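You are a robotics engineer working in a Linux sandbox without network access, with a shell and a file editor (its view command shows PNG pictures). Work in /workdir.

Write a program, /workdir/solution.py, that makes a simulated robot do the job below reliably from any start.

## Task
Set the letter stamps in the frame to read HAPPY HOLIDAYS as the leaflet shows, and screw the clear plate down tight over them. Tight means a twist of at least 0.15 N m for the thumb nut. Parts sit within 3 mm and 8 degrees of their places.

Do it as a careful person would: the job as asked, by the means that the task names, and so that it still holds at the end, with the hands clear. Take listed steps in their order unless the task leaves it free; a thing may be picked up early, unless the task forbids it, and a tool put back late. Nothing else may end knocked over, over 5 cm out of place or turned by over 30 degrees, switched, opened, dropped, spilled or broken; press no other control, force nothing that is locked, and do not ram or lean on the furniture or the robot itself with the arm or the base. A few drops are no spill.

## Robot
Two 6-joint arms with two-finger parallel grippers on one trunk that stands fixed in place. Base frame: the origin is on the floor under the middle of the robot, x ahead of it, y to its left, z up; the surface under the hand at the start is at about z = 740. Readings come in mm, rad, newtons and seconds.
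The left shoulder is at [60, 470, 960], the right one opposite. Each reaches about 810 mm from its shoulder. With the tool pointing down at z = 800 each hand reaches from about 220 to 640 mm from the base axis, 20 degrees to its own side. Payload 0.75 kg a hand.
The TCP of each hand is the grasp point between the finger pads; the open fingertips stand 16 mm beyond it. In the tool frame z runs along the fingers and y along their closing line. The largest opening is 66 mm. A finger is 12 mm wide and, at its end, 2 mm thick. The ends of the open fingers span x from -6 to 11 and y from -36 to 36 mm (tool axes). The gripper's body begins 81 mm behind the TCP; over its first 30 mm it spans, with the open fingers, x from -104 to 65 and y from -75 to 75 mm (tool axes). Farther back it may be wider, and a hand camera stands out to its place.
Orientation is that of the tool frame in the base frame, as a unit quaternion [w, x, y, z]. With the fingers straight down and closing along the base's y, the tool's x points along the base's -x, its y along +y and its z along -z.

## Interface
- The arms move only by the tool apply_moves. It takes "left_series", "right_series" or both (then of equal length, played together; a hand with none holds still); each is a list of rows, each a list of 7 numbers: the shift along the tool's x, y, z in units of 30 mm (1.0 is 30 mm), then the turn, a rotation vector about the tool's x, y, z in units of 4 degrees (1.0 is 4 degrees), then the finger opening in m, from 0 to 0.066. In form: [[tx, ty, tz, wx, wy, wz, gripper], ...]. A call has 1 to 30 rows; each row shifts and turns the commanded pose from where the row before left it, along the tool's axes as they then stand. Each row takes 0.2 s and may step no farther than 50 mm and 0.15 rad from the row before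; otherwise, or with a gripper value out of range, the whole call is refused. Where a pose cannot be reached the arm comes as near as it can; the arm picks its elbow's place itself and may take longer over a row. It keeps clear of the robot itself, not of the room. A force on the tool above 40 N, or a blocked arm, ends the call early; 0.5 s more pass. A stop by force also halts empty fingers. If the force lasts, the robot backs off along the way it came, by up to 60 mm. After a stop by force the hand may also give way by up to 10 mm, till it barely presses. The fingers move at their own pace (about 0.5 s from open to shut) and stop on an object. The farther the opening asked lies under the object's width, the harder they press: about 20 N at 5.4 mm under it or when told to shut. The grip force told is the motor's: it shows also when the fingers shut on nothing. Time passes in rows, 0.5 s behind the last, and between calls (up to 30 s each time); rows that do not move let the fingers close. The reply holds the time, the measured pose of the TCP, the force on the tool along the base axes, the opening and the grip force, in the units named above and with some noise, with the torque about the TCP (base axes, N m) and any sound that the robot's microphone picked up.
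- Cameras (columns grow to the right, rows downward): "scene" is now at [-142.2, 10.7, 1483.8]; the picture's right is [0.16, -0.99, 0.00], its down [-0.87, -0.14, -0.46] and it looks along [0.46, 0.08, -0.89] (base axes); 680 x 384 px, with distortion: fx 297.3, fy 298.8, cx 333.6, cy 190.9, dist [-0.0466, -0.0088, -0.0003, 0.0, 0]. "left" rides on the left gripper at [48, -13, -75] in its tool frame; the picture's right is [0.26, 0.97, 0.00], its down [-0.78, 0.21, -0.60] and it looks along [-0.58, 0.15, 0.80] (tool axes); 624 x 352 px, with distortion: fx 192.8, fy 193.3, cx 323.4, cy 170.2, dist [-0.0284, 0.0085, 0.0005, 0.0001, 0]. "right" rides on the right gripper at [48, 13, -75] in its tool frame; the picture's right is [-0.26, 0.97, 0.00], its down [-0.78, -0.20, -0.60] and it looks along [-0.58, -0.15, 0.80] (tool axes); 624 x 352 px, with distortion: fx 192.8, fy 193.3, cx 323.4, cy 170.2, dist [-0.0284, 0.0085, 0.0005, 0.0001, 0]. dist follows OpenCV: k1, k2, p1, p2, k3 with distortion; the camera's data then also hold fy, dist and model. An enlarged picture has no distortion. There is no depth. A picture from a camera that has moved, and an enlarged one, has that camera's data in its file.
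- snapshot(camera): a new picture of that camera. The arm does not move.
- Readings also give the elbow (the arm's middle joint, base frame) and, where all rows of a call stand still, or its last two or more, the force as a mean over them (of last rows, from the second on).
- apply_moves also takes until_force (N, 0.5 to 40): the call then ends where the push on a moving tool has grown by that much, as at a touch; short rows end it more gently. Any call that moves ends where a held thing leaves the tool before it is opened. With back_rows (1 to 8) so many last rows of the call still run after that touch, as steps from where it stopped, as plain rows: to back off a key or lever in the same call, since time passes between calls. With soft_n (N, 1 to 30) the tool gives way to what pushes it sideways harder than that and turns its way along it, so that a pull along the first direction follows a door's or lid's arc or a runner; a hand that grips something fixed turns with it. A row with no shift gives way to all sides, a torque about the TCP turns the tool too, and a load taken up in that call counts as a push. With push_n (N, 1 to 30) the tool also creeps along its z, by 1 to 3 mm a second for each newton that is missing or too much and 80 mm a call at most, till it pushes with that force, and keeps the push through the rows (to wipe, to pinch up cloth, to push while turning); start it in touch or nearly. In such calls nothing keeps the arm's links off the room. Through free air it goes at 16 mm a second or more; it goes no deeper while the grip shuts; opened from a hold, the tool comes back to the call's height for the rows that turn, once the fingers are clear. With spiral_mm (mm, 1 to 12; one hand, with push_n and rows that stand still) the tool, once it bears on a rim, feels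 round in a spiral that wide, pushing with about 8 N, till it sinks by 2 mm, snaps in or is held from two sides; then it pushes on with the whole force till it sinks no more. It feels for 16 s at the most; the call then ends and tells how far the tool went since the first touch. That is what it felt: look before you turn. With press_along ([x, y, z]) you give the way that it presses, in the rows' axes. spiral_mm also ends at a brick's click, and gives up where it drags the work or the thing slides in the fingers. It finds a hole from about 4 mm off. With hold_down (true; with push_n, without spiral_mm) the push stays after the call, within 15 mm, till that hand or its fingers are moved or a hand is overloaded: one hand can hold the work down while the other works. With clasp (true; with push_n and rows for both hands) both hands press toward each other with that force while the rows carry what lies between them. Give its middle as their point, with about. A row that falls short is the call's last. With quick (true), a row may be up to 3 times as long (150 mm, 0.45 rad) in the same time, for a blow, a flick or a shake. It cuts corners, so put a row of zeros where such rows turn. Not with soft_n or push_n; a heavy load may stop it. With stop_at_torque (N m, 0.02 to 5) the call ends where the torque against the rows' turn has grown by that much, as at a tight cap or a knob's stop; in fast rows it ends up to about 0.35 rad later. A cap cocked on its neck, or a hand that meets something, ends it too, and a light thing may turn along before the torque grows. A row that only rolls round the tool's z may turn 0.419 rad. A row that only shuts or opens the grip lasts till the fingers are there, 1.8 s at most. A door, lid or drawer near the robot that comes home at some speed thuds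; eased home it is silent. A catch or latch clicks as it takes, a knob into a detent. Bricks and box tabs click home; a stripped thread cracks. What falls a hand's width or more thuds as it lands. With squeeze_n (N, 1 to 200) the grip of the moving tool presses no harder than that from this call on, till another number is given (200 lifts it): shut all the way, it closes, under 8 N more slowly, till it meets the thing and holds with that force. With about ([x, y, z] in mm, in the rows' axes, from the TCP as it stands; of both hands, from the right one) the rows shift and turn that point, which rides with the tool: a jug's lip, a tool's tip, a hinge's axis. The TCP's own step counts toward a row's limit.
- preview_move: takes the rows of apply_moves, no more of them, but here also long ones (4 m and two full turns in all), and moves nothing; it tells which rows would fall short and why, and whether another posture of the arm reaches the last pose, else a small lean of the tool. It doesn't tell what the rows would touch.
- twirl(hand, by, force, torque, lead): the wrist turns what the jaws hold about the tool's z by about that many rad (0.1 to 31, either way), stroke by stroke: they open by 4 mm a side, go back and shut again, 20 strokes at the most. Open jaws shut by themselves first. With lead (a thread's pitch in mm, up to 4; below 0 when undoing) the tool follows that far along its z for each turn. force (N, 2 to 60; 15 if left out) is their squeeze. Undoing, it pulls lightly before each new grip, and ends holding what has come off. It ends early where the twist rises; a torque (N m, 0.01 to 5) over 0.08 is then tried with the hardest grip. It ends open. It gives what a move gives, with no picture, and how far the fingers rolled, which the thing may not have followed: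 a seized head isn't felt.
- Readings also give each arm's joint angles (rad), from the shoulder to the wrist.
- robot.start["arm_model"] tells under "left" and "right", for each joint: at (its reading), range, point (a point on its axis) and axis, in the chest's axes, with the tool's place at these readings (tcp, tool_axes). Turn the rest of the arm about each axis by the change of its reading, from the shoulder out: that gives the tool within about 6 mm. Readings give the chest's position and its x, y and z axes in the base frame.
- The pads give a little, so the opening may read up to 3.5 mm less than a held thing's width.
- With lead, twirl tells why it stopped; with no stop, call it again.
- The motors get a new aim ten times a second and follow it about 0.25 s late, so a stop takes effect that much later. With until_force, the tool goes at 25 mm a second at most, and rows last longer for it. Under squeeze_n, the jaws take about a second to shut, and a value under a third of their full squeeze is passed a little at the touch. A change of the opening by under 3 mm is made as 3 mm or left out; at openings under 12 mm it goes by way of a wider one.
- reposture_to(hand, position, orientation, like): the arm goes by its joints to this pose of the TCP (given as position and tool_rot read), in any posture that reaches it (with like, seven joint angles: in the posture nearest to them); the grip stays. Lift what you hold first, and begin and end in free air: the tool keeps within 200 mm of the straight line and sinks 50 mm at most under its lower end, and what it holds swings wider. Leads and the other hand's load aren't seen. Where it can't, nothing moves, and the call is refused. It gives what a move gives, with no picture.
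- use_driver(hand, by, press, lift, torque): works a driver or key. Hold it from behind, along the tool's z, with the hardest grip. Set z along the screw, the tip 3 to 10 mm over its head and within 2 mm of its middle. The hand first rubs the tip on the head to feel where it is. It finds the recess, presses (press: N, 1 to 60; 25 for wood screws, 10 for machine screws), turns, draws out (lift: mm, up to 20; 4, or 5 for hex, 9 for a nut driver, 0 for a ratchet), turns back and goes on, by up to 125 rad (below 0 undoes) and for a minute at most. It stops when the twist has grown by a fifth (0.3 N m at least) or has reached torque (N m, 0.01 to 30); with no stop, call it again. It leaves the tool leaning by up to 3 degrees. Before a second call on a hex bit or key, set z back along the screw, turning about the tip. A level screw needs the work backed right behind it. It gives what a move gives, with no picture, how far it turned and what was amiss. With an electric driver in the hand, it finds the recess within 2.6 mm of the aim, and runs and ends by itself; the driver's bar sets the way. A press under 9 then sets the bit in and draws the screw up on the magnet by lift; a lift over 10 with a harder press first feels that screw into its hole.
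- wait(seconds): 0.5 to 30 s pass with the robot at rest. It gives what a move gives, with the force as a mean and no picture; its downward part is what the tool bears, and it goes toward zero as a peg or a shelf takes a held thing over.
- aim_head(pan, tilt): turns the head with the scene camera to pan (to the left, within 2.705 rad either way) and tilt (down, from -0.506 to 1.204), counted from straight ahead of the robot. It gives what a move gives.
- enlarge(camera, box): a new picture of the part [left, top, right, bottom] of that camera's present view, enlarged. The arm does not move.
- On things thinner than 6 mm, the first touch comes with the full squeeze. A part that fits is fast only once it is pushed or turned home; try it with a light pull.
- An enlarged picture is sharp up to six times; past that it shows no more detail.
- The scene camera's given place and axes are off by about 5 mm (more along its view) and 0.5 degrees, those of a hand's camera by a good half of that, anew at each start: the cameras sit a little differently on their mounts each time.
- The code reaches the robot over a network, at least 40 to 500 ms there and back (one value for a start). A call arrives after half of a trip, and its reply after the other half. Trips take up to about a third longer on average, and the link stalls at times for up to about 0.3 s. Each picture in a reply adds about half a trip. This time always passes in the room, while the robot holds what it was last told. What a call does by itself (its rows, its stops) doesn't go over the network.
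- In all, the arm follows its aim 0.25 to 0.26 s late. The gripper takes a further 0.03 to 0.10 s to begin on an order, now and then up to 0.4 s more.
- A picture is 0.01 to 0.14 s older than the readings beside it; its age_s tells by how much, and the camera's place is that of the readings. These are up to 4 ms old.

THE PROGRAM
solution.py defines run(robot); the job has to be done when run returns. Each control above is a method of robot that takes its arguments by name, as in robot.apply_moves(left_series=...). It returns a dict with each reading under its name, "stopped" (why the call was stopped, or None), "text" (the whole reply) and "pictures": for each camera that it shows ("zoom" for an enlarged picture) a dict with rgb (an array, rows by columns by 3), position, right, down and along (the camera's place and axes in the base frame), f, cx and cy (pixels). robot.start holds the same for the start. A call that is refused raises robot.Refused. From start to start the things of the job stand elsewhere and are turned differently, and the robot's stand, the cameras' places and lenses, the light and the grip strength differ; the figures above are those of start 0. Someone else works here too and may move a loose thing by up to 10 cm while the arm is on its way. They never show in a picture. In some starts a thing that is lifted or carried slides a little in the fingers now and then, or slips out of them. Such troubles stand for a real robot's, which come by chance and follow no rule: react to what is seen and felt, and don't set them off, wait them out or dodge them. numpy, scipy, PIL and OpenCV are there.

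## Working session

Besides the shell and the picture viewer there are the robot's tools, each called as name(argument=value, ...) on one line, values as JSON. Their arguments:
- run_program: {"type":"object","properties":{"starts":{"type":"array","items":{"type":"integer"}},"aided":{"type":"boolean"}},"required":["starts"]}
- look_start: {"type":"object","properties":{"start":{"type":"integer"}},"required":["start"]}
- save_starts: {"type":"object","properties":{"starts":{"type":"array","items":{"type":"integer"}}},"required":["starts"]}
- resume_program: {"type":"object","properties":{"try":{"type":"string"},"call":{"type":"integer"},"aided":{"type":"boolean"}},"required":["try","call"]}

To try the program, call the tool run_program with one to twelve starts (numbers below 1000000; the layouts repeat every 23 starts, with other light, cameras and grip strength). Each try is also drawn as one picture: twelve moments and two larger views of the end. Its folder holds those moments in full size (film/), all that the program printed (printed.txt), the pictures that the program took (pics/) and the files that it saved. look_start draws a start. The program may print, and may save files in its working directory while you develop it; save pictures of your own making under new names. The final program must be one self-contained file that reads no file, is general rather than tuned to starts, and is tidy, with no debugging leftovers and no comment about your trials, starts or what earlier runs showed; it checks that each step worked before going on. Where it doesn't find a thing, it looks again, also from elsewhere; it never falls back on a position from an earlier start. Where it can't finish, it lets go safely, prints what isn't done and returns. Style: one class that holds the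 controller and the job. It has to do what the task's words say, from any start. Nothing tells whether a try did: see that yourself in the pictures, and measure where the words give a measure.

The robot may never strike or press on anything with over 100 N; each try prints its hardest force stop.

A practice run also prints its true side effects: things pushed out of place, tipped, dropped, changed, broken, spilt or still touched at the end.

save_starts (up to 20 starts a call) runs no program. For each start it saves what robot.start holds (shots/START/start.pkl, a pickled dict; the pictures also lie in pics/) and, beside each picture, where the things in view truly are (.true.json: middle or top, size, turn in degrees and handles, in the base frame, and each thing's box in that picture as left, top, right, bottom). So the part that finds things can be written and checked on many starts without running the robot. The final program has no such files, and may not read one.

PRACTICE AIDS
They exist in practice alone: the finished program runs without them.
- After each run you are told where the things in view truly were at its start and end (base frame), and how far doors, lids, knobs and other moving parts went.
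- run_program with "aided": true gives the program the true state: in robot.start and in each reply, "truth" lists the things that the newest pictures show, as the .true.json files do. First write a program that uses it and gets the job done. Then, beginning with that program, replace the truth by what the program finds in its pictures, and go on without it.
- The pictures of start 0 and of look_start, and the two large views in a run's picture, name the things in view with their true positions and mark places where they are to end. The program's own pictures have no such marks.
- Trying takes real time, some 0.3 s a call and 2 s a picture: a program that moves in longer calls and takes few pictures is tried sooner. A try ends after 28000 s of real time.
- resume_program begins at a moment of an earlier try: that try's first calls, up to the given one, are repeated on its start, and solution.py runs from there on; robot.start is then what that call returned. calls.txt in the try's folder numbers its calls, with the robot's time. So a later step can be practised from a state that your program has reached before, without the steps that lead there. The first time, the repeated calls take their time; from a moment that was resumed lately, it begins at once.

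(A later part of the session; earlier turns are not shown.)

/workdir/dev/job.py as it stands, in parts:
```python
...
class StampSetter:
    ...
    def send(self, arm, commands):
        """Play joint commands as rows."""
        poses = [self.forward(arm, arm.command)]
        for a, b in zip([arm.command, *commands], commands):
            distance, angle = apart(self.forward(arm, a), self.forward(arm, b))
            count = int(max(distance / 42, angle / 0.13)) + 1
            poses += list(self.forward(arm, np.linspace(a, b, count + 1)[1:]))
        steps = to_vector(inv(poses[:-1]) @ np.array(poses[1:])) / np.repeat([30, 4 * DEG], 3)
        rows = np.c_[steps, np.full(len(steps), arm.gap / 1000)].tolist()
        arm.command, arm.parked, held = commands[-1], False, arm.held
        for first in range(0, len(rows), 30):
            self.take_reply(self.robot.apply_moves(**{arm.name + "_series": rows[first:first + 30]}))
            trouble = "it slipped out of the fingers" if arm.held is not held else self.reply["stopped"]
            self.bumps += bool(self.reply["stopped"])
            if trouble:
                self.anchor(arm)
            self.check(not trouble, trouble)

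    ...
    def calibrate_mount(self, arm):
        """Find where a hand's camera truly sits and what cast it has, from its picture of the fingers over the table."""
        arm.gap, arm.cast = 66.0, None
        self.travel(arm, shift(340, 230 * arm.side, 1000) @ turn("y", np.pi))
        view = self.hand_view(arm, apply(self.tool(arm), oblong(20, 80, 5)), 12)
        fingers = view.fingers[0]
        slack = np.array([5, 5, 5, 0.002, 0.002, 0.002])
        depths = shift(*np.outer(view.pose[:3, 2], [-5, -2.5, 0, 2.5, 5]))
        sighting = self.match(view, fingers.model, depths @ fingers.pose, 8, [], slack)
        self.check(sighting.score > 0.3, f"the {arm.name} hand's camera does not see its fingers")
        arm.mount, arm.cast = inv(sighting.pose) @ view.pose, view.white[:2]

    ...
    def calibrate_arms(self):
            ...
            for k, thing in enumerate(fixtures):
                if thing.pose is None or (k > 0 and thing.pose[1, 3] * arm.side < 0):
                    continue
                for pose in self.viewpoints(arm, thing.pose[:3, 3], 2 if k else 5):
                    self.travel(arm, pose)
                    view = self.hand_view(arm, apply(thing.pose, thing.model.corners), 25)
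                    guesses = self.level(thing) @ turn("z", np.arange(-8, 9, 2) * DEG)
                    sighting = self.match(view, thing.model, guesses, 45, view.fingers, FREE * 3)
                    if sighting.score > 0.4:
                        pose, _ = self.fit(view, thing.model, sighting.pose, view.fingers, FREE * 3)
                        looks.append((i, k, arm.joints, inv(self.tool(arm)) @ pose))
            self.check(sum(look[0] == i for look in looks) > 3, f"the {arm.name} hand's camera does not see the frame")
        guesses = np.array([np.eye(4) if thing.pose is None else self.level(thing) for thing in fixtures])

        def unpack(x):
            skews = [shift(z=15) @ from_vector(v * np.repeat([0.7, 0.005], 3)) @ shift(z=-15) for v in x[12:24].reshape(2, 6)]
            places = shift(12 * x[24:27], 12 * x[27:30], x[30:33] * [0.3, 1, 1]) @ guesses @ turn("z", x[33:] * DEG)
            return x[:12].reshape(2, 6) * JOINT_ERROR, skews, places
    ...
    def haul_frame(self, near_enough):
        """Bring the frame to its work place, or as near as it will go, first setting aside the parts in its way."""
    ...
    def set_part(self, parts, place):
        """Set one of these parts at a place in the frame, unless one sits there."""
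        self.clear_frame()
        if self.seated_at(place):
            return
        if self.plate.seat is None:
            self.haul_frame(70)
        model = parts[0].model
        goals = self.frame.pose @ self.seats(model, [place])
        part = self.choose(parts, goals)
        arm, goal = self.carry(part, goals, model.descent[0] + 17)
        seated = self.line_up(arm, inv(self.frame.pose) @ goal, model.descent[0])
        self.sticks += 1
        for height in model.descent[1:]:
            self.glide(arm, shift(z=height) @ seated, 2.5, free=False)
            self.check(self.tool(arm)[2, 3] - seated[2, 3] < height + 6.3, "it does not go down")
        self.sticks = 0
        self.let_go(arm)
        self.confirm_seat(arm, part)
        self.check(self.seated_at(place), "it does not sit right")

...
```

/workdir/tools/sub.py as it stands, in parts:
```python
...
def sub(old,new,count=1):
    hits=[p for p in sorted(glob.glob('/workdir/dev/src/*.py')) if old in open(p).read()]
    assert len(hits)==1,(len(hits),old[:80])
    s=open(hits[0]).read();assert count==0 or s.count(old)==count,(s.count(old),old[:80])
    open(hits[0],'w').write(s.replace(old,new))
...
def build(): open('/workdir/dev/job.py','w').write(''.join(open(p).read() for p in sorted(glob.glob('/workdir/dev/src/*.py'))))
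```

```bash
cd /workdir && cp -r dev/src dev/src_ctx8 && cat > /tmp/e1.py <<'EOF'
import sys; sys.path.insert(0,'/workdir/tools')
from sub import *
sub('''            trouble = "it slipped out of the fingers" if arm.held is not held else self.reply["stopped"]
            self.bumps += bool(self.reply["stopped"])
''','''            stopped = self.reply["stopped"]
            trouble = "it slipped out of the fingers" if arm.held is not held else stopped
            self.bumps += bool(stopped) and "left the tool" not in stopped
''')
sub('[-5, -2.5, 0, 2.5, 5]','np.linspace(-10, 10, 9)')
sub('''                    if sighting.score > 0.4:
                        pose, _''','''                    if sighting.score > 0.5:
                        pose, _''')
sub('self.haul_frame(70)','self.haul_frame(30)')
build()
EOF
python3 /tmp/e1.py && cat dev/src/50_plan.py && cat dev/src/30_vision.py
```

```text
    # ---------------------------------------------------------------- planning

    @staticmethod
    def pinch(lean, depth, aside=3.2):
        """The tool on a point, leaning about its closing line, with the fingertips so far beyond the point.

        The middle of the pads lies aside of the axis that the tool rolls about.
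        """
        return turn("y", np.pi - lean) @ shift(-aside, 0, depth - 16.5)

    def grasps(self, model):
        """The tool poses on a part that take it by its sides, how wide it is there, and what each costs."""
        sides, leans, depths = np.reshape(np.meshgrid(
            np.arange(len(model.sides)), np.arange(-180, 180, 10) * DEG, [3.5, 0.5, -2.5]), (3, -1))
        ways, widths = (np.array(column)[sides.astype(int)] for column in zip(*model.sides))
        poses = ways @ self.pinch(leans, depths, 0.0 if model is self.nuts[0].model else 3.2)
        return poses, widths, (3.5 - depths) ** 2 / 9 + widths - model.width

    def strain(self, arm, poses, ground, width, steepest=STEEPEST):
        """What it costs to open the hand around this width at each pose: infinite out of reach, or where it would touch."""
        lean = np.arccos(np.clip(-poses[..., 2, 2], -1, 1))
        usable = (lean < steepest) & (abs(poses[..., 2, 1]) < 0.4)
        usable[usable] = self.within(self.solve(arm, poses[usable]))
        poses, points = poses[usable], self.finger_points(np.broadcast_to(width, usable.shape)[usable] + 10)
        joints = self.solve(arm, poses)
        margins = np.minimum(joints - JOINT_LOW, JOINT_HIGH - joints) / [0.3, 0.1, 0.4, 0.4, 0.35, 0.2]
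        fingers, beside = (self.headroom(heights, poses, points) for heights in (ground.tight, ground.wide))
        body = self.headroom(ground.wide, poses, self.body_points())
        cost = ((lean[usable] / 0.6) ** 2 + 3 * (np.maximum(1 - margins, 0) ** 2).sum(-1) + np.maximum(3 - fingers, 0)
                + np.clip(-beside / 6, 0, 1) + np.maximum(15 - body, 0) / 4)
        costs = np.full(usable.shape, np.inf)
        costs[usable] = np.where((fingers > -0.5) & (body > 0), cost, np.inf)
        return costs

    @staticmethod
    def distances(taken):
        """For each cell of the map, how far off the nearest taken cell is."""
        return cv2.distanceTransform(np.uint8(~taken), cv2.DIST_L2, 5) * MAP_CELL

    def stops(self, thing, rests, places, keep_clear=(), room=15):
        """Poses for a part on the free patches of table nearest to some places, with room around it."""
        taken = self.ground(thing).heights > TABLE
        taken[tuple(self.cells(np.reshape(keep_clear, (-1, 3))).T)] = True
        spots = np.reshape(np.meshgrid(np.arange(240, 560, 10), np.arange(-480, 490, 10)), (2, -1)).T
        spots = spots[self.distances(taken)[tuple(self.cells(spots).T)] > thing.model.radius + room]
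        spots = np.unique(spots[norm(spots[:, None] - places, axis=2).argsort(0)[:1].ravel()], axis=0)
        poses = [shift(*spot, TABLE) @ turn("z", angle) @ rest for spot in spots for rest in rests
                 for angle in np.arange(0, 2 * np.pi, 15 * DEG)]
        return np.reshape(poses, (-1, 4, 4))

    def holder(self, thing):
        return next((arm for arm in self.arms if arm.held is thing), None)

    def plan(self, thing, goals):
        """The next step on the cheapest way of a part to one of its goals, by way of the table where need be.

        For a resting part that is an arm and a grasp, for a held part a pose to put it at. None if there is no way.
        At a goal the part is held by its narrow sides, and best so that the hand's camera sees it from the side.
        As a last resort, a resting part is taken askew.
        """
        model, ground, holder = thing.model, self.ground(thing), self.holder(thing)
        grasps, widths, prices = self.grasps(model)
        for rests, skews, enough in (([], [0], REGRASP_COST + 1), (model.rests[:1], [0], np.inf),
                                     (model.rests, [0, -0.4, 0.4], np.inf)):
            poses = np.vstack([goals, self.stops(thing, rests, STOP_PLACES)])
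            final = np.arange(len(poses)) < len(goals)
            limits = np.where(final[:, None] & (widths > model.width), 0, STEEPEST)
            costs = np.array([self.strain(arm, poses[:, None] @ grasps, ground, widths, limits) for arm in self.arms])
            costs[:, final] += self.overlook(goals[:, None] @ grasps)
            values = np.where(final, 0, np.inf)
            for _ in range(4):
                onward = (costs + values[:, None]).min(1) + prices
                values = np.minimum(values, (costs + onward[:, None]).min((0, 2)) + REGRASP_COST)
            if holder:
                tools = poses @ inv(holder.grip)
                limits = np.where(final & (self.gap(holder) > model.width + 2), 0, STEEPEST + 0.1)
                totals = values + self.strain(holder, tools, ground, self.gap(holder), limits) + final * self.overlook(tools)
                step = Bag(arm=holder, pose=poses[totals.argmin()], final=final[totals.argmin()])
            else:
                middle, extra = shift(*thing.pose[:3, 3]), 12 * np.abs(skews)[:, None]
                tools = (middle @ turn("z", skews) @ inv(middle) @ thing.pose)[:, None] @ grasps
                totals = onward[:, None] + extra + [self.strain(arm, tools, ground, widths + extra)
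                                                    + np.minimum(2 * apart(self.tool(arm), tools)[1] + arm.parked, 1)
                                                    for arm in self.arms]
                i, j, k = np.unravel_index(totals.argmin(), totals.shape)
                step = Bag(arm=self.arms[i], pose=tools[j, k], width=widths[k] + extra[j, 0], cost=totals.min())
            if totals.min() < enough:
                return step
        return None

    @staticmethod
    def overlook(tools):
        """What it costs that the hand leans so that its camera sees only the top of the part in it."""
        return 30 * np.maximum(tools[..., 2, 0] - 0.1, 0)

    @staticmethod
    def off_work_place(poses):
        """How far each pose of the frame is from those that it is best worked on in."""
        across = abs(wrap(heading(poses) - np.pi / 2, np.pi))
        return norm(np.maximum(abs(poses[..., :2, 3] - WORK_PLACE) - [8, 12], 0), axis=-1) + 150 * np.maximum(across - 0.1, 0)

    @staticmethod
    def trails():
        """How the frame follows a post that is drawn along: each post, and its poses after each step in each direction."""
        posts, bearings = np.reshape(np.meshgrid(STUDS, np.arange(24) * np.pi / 12), (2, -1))
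        step, axle = 15.0, 80.0
        half_turn = turn("z", step / 2 * np.sign(posts) * np.sin(bearings) / (abs(posts) + axle))
        trails = [half_turn @ shift(step * np.cos(bearings), step * np.sin(bearings) * axle / (abs(posts) + axle)) @ half_turn]
        for _ in range(13):
            trails.append(trails[-1] @ trails[0])
        return posts, np.stack(trails, 1)

    def plan_haul(self):
        """A way for the frame to its work place, as stages of a post to draw and the poses that the frame passes."""
        posts, trails = self.trails()
        rim = np.vstack([np.linspace(a, b, 12) for a, b in zip(oblong(230, 90, 0), np.roll(oblong(230, 90, 0), 1, 0))])
        maps = [self.distances(self.heights(things) > TABLE) for things in (self.fixtures[1:], self.loose_parts())]
        least = min(15.0, maps[0][tuple(self.cells(apply(self.frame.pose, rim)).T)].min() - 2)
        shoulders = np.array([arm.shoulder[:2, 3] for arm in self.arms])[:, None, None, None]
        beam, finished = [Bag(pose=self.level(self.frame), cost=0.0, stages=[])], []
        for _ in range(5):
            starts = np.array([way.pose for way in beam])
            poses = np.concatenate([np.broadcast_to(starts[:, None, None], (len(beam), len(posts), 1, 4, 4)),
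                                    starts[:, None, None] @ trails], 2)
            cells = self.cells(apply(poses, rim))
            fixed, parts = (distance[cells[..., 0], cells[..., 1]].min(-1) for distance in maps)
            hands = (poses @ shift(posts[:, None]))[..., :2, 3]
            reached = (norm(hands - shoulders, axis=-1) < 625) & (hands[..., 0] > STAND_FRONT + 55)
            usable = np.logical_and.accumulate((fixed > least) & reached, -1).any(0)
            usable[..., 1:] &= abs(heading(trails)) < 50 * DEG
            tolls = 15 + np.maximum(25 - fixed, 0) + np.maximum(20 - parts, 0)
            costs = np.array([way.cost for way in beam])[:, None, None] + 100 + np.cumsum(tolls, -1)
            off = self.off_work_place(poses)
            merits = np.where(usable, costs + 6 * off, np.inf)
            merits[..., 0] = np.inf
            order = np.argsort(merits, None)[:np.isfinite(merits).sum()]
            places = np.c_[poses[..., :2, 3].reshape(-1, 2) / 20, heading(poses).ravel() / 0.15].round()
            order = order[np.sort(np.unique(places[order], axis=0, return_index=True)[1])][:70]
            beam = [Bag(pose=poses[i, j, k], cost=costs[i, j, k], off=off[i, j, k],
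                        stages=beam[i].stages + [(posts[j], poses[i, j, :k + 1])])
                    for i, j, k in zip(*np.unravel_index(order, merits.shape))]
            finished += beam
            if not beam:
                break
        return min(finished, key=lambda way: way.cost + 40 * way.off).stages if finished else []

    # ---------------------------------------------------------------- pictures

    @staticmethod
    def camera_pose(picture):
        pose = shift(*picture["position"])
        pose[:3, :3] = Rotation.from_matrix(np.array([picture[axis] for axis in ("right", "down", "along")]).T).as_matrix()
        return pose

    def zoom(self, camera, pose, points):
        """An enlarged picture that takes in these points, from a camera at this pose."""
        lens = self.robot.start["pictures"][camera]
        size = np.array(lens["rgb"].shape[1::-1])
        local = apply(inv(pose), points)
        rays = np.clip(local[:, :2] / np.maximum(local[:, 2:], 10), -1.8, 1.8)
        rays *= 1 + lens.get("dist", [0])[0] * (rays ** 2).sum(1, keepdims=True)
        pixels = np.clip(rays * lens["f"] + [lens["cx"], lens["cy"]], 0, size)
        half = size * np.clip((np.ptp(pixels, axis=0) / size).max(), 1 / 6, 1) / 2
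        middle = np.clip((pixels.min(0) + pixels.max(0)) / 2, half, size - half)
        box = np.round(np.r_[middle - half, middle + half]).astype(int).tolist()
        return self.robot.enlarge(camera=camera, box=box)["pictures"]["zoom"]

    def hand_view(self, arm, points, margin):
        """What a hand's camera sees of these points and so far around them."""
        spread = (points[:, None] + margin * np.vstack([np.eye(3), -np.eye(3)])).reshape(-1, 3)
        picture = self.zoom(arm.name, self.tool(arm) @ arm.mount, spread)
        arm.joints = self.inverse(arm, self.camera_pose(picture) @ inv(arm.told_mount))
        if arm.held:
            arm.held.pose = self.tool(arm) @ arm.grip
        view = self.view_of(picture, self.tool(arm) @ arm.mount)
        view.fingers = [Bag(model=self.finger_model(self.gap(arm)), pose=self.tool(arm))]
        if arm.cast is not None:
            view.white[:2] = arm.cast
        return view

    def overview(self):
        """The whole table in sharp tiles from the head camera, joined into one picture that looks straight down."""
        self.free_hands()
        for arm in self.arms:
            self.park(arm)
        eye = self.head_error @ self.head
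        pose = shift(*eye[:3, 3]) @ turn("z", -np.pi / 2) @ turn("x", np.pi)
        picture = {"f": 1.3 * (eye[2, 3] - TABLE), "cx": 1.3 * (720 - eye[1, 3]), "cy": 1.3 * (900 - eye[0, 3])}
        for x, y in [(x, y) for x in (700, 330) for y in (-540, 540, -180, 180)]:
            tile = self.zoom("scene", eye, oblong(370 if x > 500 else 390, 380, TABLE, x + (15 if x > 500 else 20), y))
            if "rgb" not in picture:
                picture["rgb"] = np.full((930, 1870, 3), np.median(tile["rgb"], (0, 1)), np.uint8)
            lenses = [np.array([[p["f"], 0, p["cx"]], [0, p["f"], p["cy"]], [0, 0, 1]]) for p in (picture, tile)]
            warp = lenses[0] @ (inv(pose) @ self.head_error @ self.camera_pose(tile))[:3, :3] @ inv(lenses[1])
            cv2.warpPerspective(np.ascontiguousarray(tile["rgb"]), warp, (1870, 930), picture["rgb"], cv2.INTER_LINEAR,
                                cv2.BORDER_TRANSPARENT)
        return self.view_of(picture, pose)

    def view_of(self, picture, pose):
        """A picture without distortion, with its camera's pose and the channels that edges are sought in."""
        red, green, blue = cv2.split(np.log(cv2.GaussianBlur(picture["rgb"].astype(np.float32), (0, 0), 0.7) + 25))
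        channels = cv2.merge([(red + green + blue) / 3, 1.6 * (red - green), 0.8 * (red + green) - 1.6 * blue])
        tones = self.tones(picture["rgb"][::6, ::6]).reshape(-1, 3)
        pale = tones[(norm(tones[:, :2], axis=1) < 0.25) & (tones[:, 2] > 4.3)]
        white = np.median(pale, 0) if len(pale) > 50 else np.array([0, 0, 5.0])
        return Bag(rgb=picture["rgb"], channels=channels, white=white, pose=pose, fingers=[], f=picture["f"],
                   centre=np.array([picture["cx"], picture["cy"]]), size=np.array(picture["rgb"].shape[1::-1]))

    @staticmethod
    def tones(rgb):
        red, green, blue = np.moveaxis(np.log(rgb + np.float32(8)), -1, 0)
        return np.stack([red - green, (red + green) / 2 - blue, np.maximum(np.maximum(red, green), blue)], -1)

    def likeness(self, view, rgb, colour):
        """How well pixels agree with a colour, from 0 to 1, allowing for shade and glare."""
        tones, hue = self.tones(rgb) - view.white, np.array(colour[:2])
        depth = tones[..., :2] @ hue / (hue @ hue)
        aside = tones[..., :2] @ [hue[1], -hue[0]] / norm(hue) / (0.06 + 0.13 * norm(hue))
        faded = np.maximum(abs(depth - 1) - 0.3, 0) / 0.25
        shaded = np.maximum(abs(tones[..., 2] - np.log(colour[2])) - 0.55, 0) / 0.4
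        return np.exp(-aside ** 2 - faded ** 2 - shaded ** 2)

    @staticmethod
    def project(view, points):
        local = apply(inv(view.pose), points)
        return view.f * local[:, :2] / np.maximum(local[:, 2:], 1.0) + view.centre

    @staticmethod
    def cast(view, pixel, height):
        """Where the ray through a pixel meets a level plane."""
        ray = view.pose[:3, :3] @ np.r_[(pixel - view.centre) / view.f, 1.0]
        return view.pose[:3, 3] + ray * (height - view.pose[2, 3]) / min(ray[2], -1e-3)

    @staticmethod
    def sample(image, pixels):
        pixels = pixels.astype(np.float32)
        return cv2.remap(image, pixels[..., 0], pixels[..., 1], cv2.INTER_LINEAR, borderMode=cv2.BORDER_REPLICATE)

    @staticmethod
    def screened(points, eye, body, margin):
        """Which points a convex body, grown by the margin, hides from the eye."""
        start = points @ body.planes[:, :3].T + body.planes[:, 3] - margin
        slope = (eye - points) @ body.planes[:, :3].T
        crossing = -start / np.where(abs(slope) < 1e-9, 1e-9, slope)
        enter = np.where(slope < 0, crossing, 0.0).max(1)
        return np.maximum(enter, 0.0) < np.where(slope >= 0, crossing, 1.0).min(1)

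    def in_sight(self, view, model, pose, points, others):
        """Which points of a thing lie in the picture, hidden neither by itself nor by the other things."""
        eye = view.pose[:3, 3]
        world = apply(pose, points)
        pixels = self.project(view, world)
        seen = ((pixels > 4) & (pixels < view.size - 5)).all(1)
        for body in model.solids:
            seen &= ~self.screened(points, apply(inv(pose), eye)[0], body, -0.1)
        for other in others:
            back = inv(other.pose)
            for body in other.model.solids:
                seen &= ~self.screened(apply(back, world), apply(back, eye)[0], body, other.model.halo)
        return seen

    def outline(self, view, model, pose, others):
        """The visible edge samples of a thing: their places on it, their pixels and their normals in the picture."""
        rays = apply(inv(pose), view.pose[:3, 3]) - model.points
        left, right = (rays * model.left).sum(1) > 0, (rays * model.right).sum(1) > 0
        shown = np.flatnonzero((left ^ right) | (left & model.sharp))
        shown = shown[self.in_sight(view, model, pose, model.points[shown], others)]
        points = model.points[shown]
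        pixels = self.project(view, apply(pose, points))
        along = self.project(view, apply(pose, points + 0.1 * model.tangents[shown])) - pixels
        return points, pixels, along[:, ::-1] * [1, -1] / (norm(along, axis=1, keepdims=True) + 1e-9)

    def edge_offsets(self, view, pixels, normals, reach):
        """How far along each normal the picture has an edge, and whether it has one within reach."""
        steps = np.arange(-reach - 1.5, reach + 1.6, 0.5)
        lines = pixels[:, None] + normals[:, None] * steps[:, None]
        side = (normals[:, ::-1] * [1, -1])[:, None]
        profile = sum(self.sample(view.channels, lines + k * side) for k in (-1.5, 0, 1.5)) / 3
        slope, steps = norm(profile[:, 4:] - profile[:, :-4], axis=2), steps[2:-2]
        before, here, after = slope[:, :-2], slope[:, 1:-1], slope[:, 2:]
        merit = np.sqrt(here) * (1 - 0.6 * (steps[1:-1] / reach) ** 2) * ((here >= before) & (here > after))
        best = np.arange(len(pixels)), merit.argmax(1)
        fraction = (before[best] - after[best]) / np.minimum(before[best] - 2 * here[best] + after[best], -1e-9)
        return steps[1:-1][best[1]] + 0.25 * np.clip(fraction, -2, 2), (merit[best] > 0) & (here[best] > 0.035)

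    def fit(self, view, model, pose, others, slack):
        """Refine a pose on the edges. Slack is how far it may stray, as shifts and turns in the base axes.

        Returns the pose and the share of its visible edges that the picture bears out.
        """
        prior, support = pose, 0.0
        for reach_mm in np.array([2.5, 1.8, 1.2, 0.8, 0.5, 0.4]) * model.grain:
            points, pixels, normals = self.outline(view, model, pose, others)
            if len(points) < 12:
                return pose, 0.0
            world = apply(pose, points)
            scale = view.f / apply(inv(view.pose), world)[:, 2]
            reach = max(2.0, reach_mm * np.median(scale))
            misses, found = self.edge_offsets(view, pixels, normals, reach)
            slant = (normals * (pixels - view.centre)).sum(1) / view.f
            push = (np.c_[normals, -slant] * scale[:, None]) @ view.pose[:3, :3].T
            rows, misses = np.c_[push, np.cross(world - pose[:3, 3], push)][found], misses[found]
            strayed = np.r_[pose[:3, 3] - prior[:3, 3], to_vector(pose @ inv(prior))[3:]]
            step = np.zeros(6)
            for width in (0.6, 0.4, 0.3, 0.3):
                weights = 1 / (1 + ((misses - rows @ step) / (width * reach)) ** 2) ** 2 / (0.5 * reach) ** 2
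                step = np.linalg.solve(rows.T * weights @ rows + np.diag(slack ** -2),
                                       rows.T * weights @ misses - strayed / slack ** 2)
            pose = shift(*pose[:3, 3]) @ from_vector(step) @ shift(*-pose[:3, 3]) @ pose
            support = np.exp(-((misses - rows @ step) / (0.5 * reach)) ** 2).sum() / len(points)
        return pose, support

    def search(self, view, model, guesses, radius, others, slack, coarse=1):
        """Slide guessed poses across the picture by up to the radius. Returns each one's best place, the best of all first."""
        outlines = [[part[::coarse] for part in self.outline(view, model, guess, others)] for guess in guesses]
        shown = np.vstack([apply(guess, points) for guess, (points, _, _) in zip(guesses, outlines)])
        if len(shown) == 0:
            return []
        sight, grain = shown.mean(0) - view.pose[:3, 3], model.grain * coarse
        zoom, slide = max(sight @ view.pose[:3, 2], 20) / view.f / grain, int(radius / grain) + 1
        pixels = np.vstack([pixels for _, pixels, _ in outlines]) * zoom
        corner = np.floor(pixels.min(0)) - slide - 2
        size = (np.ceil(pixels.max(0)) - corner + slide + 3).astype(int)
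        smooth = cv2.blur(view.channels, (int(0.5 / zoom) * 2 + 1,) * 2) if zoom < 0.5 else view.channels
        patch = cv2.warpAffine(smooth, np.c_[np.eye(2) * zoom, -corner], tuple(size), borderMode=cv2.BORDER_REPLICATE)
        across, down = cv2.Sobel(patch, -1, 1, 0) / 4, cv2.Sobel(patch, -1, 0, 1) / 4
        power = (across ** 2 + down ** 2).sum(2) + 1e-9
        strength = power / (power + 0.1 ** 2)
        maps = []
        for angle in np.arange(8) * np.pi / 8:
            share = ((across * np.float32(np.cos(angle)) + down * np.float32(np.sin(angle))) ** 2).sum(2) / power
            response = strength * share ** 4
            maps.append((response + cv2.dilate(response, np.ones((3, 3)))) / 2)
        results = []
        for guess, (_, pixels, normals) in zip(guesses, outlines):
            if len(pixels) < 12:
                continue
            bins = np.round(np.arctan2(normals[:, 1], normals[:, 0]) * 8 / np.pi).astype(int) % 8
            merit = np.zeros((2 * slide + 1,) * 2, np.float32)
            for (u, v), k in zip(np.round(pixels * zoom - corner).astype(int), bins):
                merit += maps[k][v - slide:v + slide + 1, u - slide:u + slide + 1]
            v, u = np.unravel_index(merit.argmax(), merit.shape)
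            moved = view.pose[:3, :2] @ (np.array([u, v]) - slide) * grain
            ray = sight + moved
            moved -= ray * (moved * ray @ slack[:3] ** -2) / (ray * ray @ slack[:3] ** -2)
            results.append((merit.max() / (len(pixels) + 8), shift(*moved) @ guess))
        return [pose for _, pose in sorted(results, key=lambda result: -result[0])]

    def read_letter(self, view, model, pose, others):
        """How well the top face matches the letter in each quarter turn, and how much that counts. None if hidden."""
        steps = (np.arange(40) - 19.5) * 0.35
        face = np.stack([*np.meshgrid(steps, steps), np.full((40, 40), 7.0)], -1).reshape(-1, 3)
        eye = apply(inv(pose), view.pose[:3, 3])[0] - [0, 0, 7]
        seen = self.in_sight(view, model, pose, face, others)
        if eye[2] < 0.2 * norm(eye) or seen.mean() < 0.6:
            return None
        shade = self.sample(view.channels, self.project(view, apply(pose, face[seen]))[None])[0, :, 0]
        matches = [np.corrcoef(shade, np.rot90(model.glyph, -k).ravel()[seen])[0, 1] for k in range(4)]
        return np.nan_to_num(matches), min(view.f * eye[2] / (eye @ eye), 5.0) ** 2

    def colour_score(self, view, points, colour):
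        """How well the picture has a colour at these points. From close by, glare and tinted sides do not count against it."""
        rgb = self.sample(view.rgb, self.project(view, points)[None])
        glare, gain = (0.3 * (rgb.max(-1) > 240), 2.5) if view.fingers else (0, 1.6)
        return min(1.0, 0.2 + gain * np.maximum(self.likeness(view, rgb, colour), glare).mean())

    def match(self, view, model, guesses, radius, others, slack, coarse=1):
        """The best sighting near these guesses: its pose, a score from 0 to 1 and what its letter tells."""
        best = Bag(score=0.0)
        poses = self.search(view, model, guesses, radius, others, LEVEL if coarse > 1 else slack, coarse)
        for pose in poses[:3 + len(guesses) // 200]:
            if coarse > 1:
                near = pose @ turn("z", np.linspace(-2, 2, 5) * DEG)
                pose = next(iter(self.search(view, model, near, 8, others, slack)), pose)
            pose, score = self.fit(view, model, pose, others, slack)
            votes = np.zeros(4)
            if model.colour and score > 0:
                skin = model.solids[0].skin
                skin = skin[self.in_sight(view, model, pose, skin, others)]
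                score *= self.colour_score(view, apply(pose, skin), model.colour) if len(skin) else 0.0
            if model.glyph is not None and score > 0:
                matches, weight = self.read_letter(view, model, pose, others) or (np.full(4, 0.6), 0.0)
                score *= min(1.0, 0.4 + 0.75 * matches.max())
                votes = (matches - matches.max()) * weight
            if score > best.score:
                best = Bag(score=score, pose=pose, votes=votes)
        return best
```

```bash
cd /workdir && cp dev/sol_dev.py solution.py && cat solution.py && cat dev/wrap.py | head -120 && python3 -m pyflakes dev/job.py 2>&1 | head
```

```text
import sys; sys.path.insert(0,'/workdir/dev')
from wrap import *
def run(robot):
    S=Dev(robot,9000)
    S.do_job()
    S.dump()
"""development wrapper: logging subclass"""
import sys,os,faulthandler,traceback; sys.path.insert(0,'/workdir/dev')
from dv import *
def f1(x): return np.round(np.asarray(x,float),1).tolist()
def PT(T): return 'None' if T is None else f"{f1(T[:3,3])} y{heading(T)/DEG:.1f} t{np.arccos(np.clip(T[2,2],-1,1))/DEG:.1f}"
class Dev(StampSetter):
    def __init__(s,robot,limit=3000):
        faulthandler.dump_traceback_later(limit,exit=True)
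        s.out=open('log.txt','w');s.n=0;s.calls=0;os.makedirs('ov',exist_ok=True);s.tag='';s.truth=[];s.trace=[];s.drives=[]
        st=dict(robot.start)
        if 'left' not in st.get('pictures',{}) or st.get('time_s',0)>0:
            n=int(os.getcwd().split('start')[-1].split('_')[0]);o=load(f'/workdir/shots/{n}/start.pkl');st={**o,**st,'pictures':o['pictures'],'arm_model':o['arm_model']}
        class Count:
            start=st;Refused=robot.Refused
            def __getattr__(c,k):
                def f(**kw):
                    s.calls+=1;r=getattr(robot,k)(**kw)
                    if r.get('truth'): s.truth=r['truth']
                    if k in('apply_moves','twirl','wait','reposture_to'): s.trace.append((s.calls,k,kw,{a:b for a,b in r.items() if a not in('pictures','text','truth')}))
                    if r.get('stopped'): s.log('STOPPED',k,r['stopped'][:90])
                    if 'sound' in r['text'] or 'heard' in r['text']: s.log('SOUND',[l for l in r['text'].split('\n') if 'sound' in l or 'heard' in l])
                    return r
                return f
        super().__init__(Count())
    def log(s,*a): print(f"[{s.calls} {s.reply['time_s']:.0f}s]",*a,file=s.out,flush=True)
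    def match(s,view,model,guesses,radius,others,slack,coarse=1):
        r=super().match(view,model,guesses,radius,others,slack,coarse);s.lastmatch=(view,model,r,others,guesses)
        if view.fingers:
            s.n+=1;g=guesses[len(guesses)//2]
            s.log(f"  m{s.n}",getattr(model,'name','fingers'),f"{r.score:.2f}",*([PT(r.pose),'d',f1(r.pose[:3,3]-g[:3,3]),f"{apart(r.pose,g)[1]/DEG:.1f}"]+(['v',f1(r.votes)] if r.votes.any() else [])+s.true(model,r.pose) if r.score else []))
            cv2.imwrite(f'ov/{s.n}.jpg',draw(s,view,[(model,r.pose if r.score else g)],others))
            pickle.dump((view.rgb,view.pose,view.f,view.centre,getattr(model,'name','fingers'),guesses,radius,slack,[(getattr(o.model,'name',None),o.pose) for o in others],s.reply.get('left_finger_gap'),s.reply.get('right_finger_gap')),open(f'ov/{s.n}.pkl','wb'))
        return r
    def survey(s):
        old=[t.pose for t in s.things];super().survey()
        s.log('SURVEY','; '.join(f"{t.model.name} {PT(t.pose)}" for t,o in zip(s.things,old) if t.pose is None or o is None or norm(o-t.pose)>3))
        s.n+=1;cv2.imwrite(f'ov/{s.n}.jpg',draw(s,s.ov,[(t.model,t.pose) for t in s.things if t.pose is not None],gamma=1));s.log(f'  overview m{s.n}')
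    def overview(s): s.ov=super().overview();return s.ov
    def settle(s,arm,pose,*a,**k):
        c=s.calls;e0=pose[:3,3]-s.tool(arm)[:3,3];r=super().settle(arm,pose,*a,**k)
        s.log('  settle',s.calls-c,f1(e0),'->',f1(pose[:3,3]-s.tool(arm)[:3,3]),f"{apart(pose,s.tool(arm))[1]/DEG:.2f}");return r
    def dump(s,name='state.pkl'):
        pickle.dump(dict(arms=[{k:([id(t) for t in s.things].index(id(v)) if k=='held' and v else v) for k,v in vars(a).items()} for a in s.arms],things=[{k:v for k,v in vars(t).items() if k!='model'} for t in s.things],rest={k:v for k,v in vars(s).items() if isinstance(v,np.ndarray)},calls=s.calls),open(name,'wb'))
    def restore(s,name):
        d=load(name)
        for a,v in zip(s.arms,d['arms']):
            if v['drag'].shape!=(4,6): v.pop('drag')
            vars(a).update(v);a.held=s.things[a.held] if a.held else None
        for t,v in zip(s.things,d['things']): vars(t).update(v)
        vars(s).update(d['rest'])
    def true(s,model,T):
        if not s.truth or not hasattr(model,'name'): return []
        key=COL[model.name[-1]] if model.glyph is not None else model.name.split()[-1]
        c=[t for t in s.truth if key in t['name'] and 'centre' in t]
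        if not c: return []
        t=min(c,key=lambda t:norm(np.array(t['centre'])-T[:3,3]));return ['TRUE',f1(t['centre']),t.get('yaw')]
    def send(s,arm,commands):
        c0,q0,t0=arm.command,arm.joints,s.reply['time_s'];super().send(arm,commands)
        s.drives.append(dict(call=s.calls,arm=arm.name,c0=c0,q0=q0,t0=t0,c=np.array(commands),q=arm.joints,t=s.reply['time_s'],held=arm.held and arm.held.model.name,free=s.free))
    free=False
    def drive(s,arm,path,free=True):
        s.free=free;super().drive(arm,path,free);s.free=False
    def plan(s,thing,goals):
        t=time.time();p=super().plan(thing,goals);T=p and (p.pose@inv(p.arm.grip) if p.arm.held else p.pose)
        s.log(' plan',thing.model.name,*([p.arm.name,'lean %.0f'%(np.arccos(min(1,-T[2,2]))/DEG*np.sign(-T[2,0])),getattr(p,'final','depth %.1f w%.0f'%(16.5-(inv(T)@thing.pose)[2,3],getattr(p,'width',0))),PT(p.pose) if p.arm.held else '',np.round(s.solve(p.arm,T),2).tolist()] if p else ['NONE']),'%.1fs'%(time.time()-t));return p
    def glide(s,arm,pose,step=8.,free=True):
        super().glide(arm,pose,step,free)
        if step<=2.5: s.log("  sink",step,"miss",f1(s.tool(arm)[:3,3]-pose[:3,3]),'F',s.reply[arm.name+'_wrist_force'])
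    def confirm_seat(s,arm,part):
        super().confirm_seat(arm,part);T=inv(s.frame.pose)@part.pose;s.log(' SEAT',part.model.name,part.seat is not None,PT(T))
    def check_ends(s,view,nut,others):
        b=nut.pose;super().check_ends(view,nut,others)
        if apart(b,nut.pose)[1]>1: s.log('  FLIPPED',PT(nut.pose))
    def seek(s,t): s.log(' SEEK',t.model.name,PT(t.last));super().seek(t);s.log(' SOUGHT',PT(t.pose))
    def roll(s,arm,angle,step,**k):
        r=super().roll(arm,angle,step,**k)
        if arm.gap==0: s.log('  roll %.2f q %.3f T %.2f'%(angle,arm.joints[5],s.twist(arm)),s.gap(arm),f1(s.tool(arm)[:3,3]),r)
        return r
    def take_nut(s,arm,nut,*a):
        r=super().take_nut(arm,nut,*a);s.log(" NUT left %.1f"%(nut.pose[2,3]-NUT_HOME),PT(nut.pose),s.true(nut.model,nut.pose),s.true(s.frame.model,s.frame.pose));return r
    def tighten(s,arm,nut):
        r=super().tighten(arm,nut);s.log(' TIGHT %.2f'%r);return r
    def set_gap(s,arm,gap):
        r=super().set_gap(arm,gap);s.log('  gap',gap and round(gap),r,s.reply[arm.name+'_gripper_force']);return r
    def inspect_grip(s,view,arm):
        g=arm.grip;r=super().inspect_grip(view,arm);v=to_vector(arm.grip@inv(g));s.log('  grip',r,f1(arm.grip[:3,3]),'moved',f1(arm.grip[:3,3]-g[:3,3]),f1(v[3:]/DEG));return r
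    def check(s,c,trouble):
        if not c: s.log('!!! TROUBLE',trouble)
        super().check(c,trouble)
    def attempt(s,step,*a):
        s.log('=====',step.__name__,*[(x[0].model.name if isinstance(x,list) else x) for x in a]);s.dump(f'state{s.calls}.pkl')
        try: return super().attempt(step,*a)
        finally: pickle.dump((s.trace,s.drives),open('trace.pkl','wb'))
    def draw_frame(s,post,path):
        s.log(' DRAW',post,len(path),PT(path[0]),'->',PT(path[-1]));super().draw_frame(post,path);s.log(' DRAWN',PT(s.frame.pose))
    def calibrate_arms(s):
        super().calibrate_arms()
        for a in s.arms: s.log(a.name,'off',a.offsets/DEG,'mount',to_vector(inv(a.told_mount)@a.mount)*[1,1,1,57,57,57])
        s.log('head',to_vector(inv(s.head)@s.head_error@s.head)*[1,1,1,57,57,57],[PT(t.pose) for t in s.fixtures])
python3.13: No module named pyflakes
```

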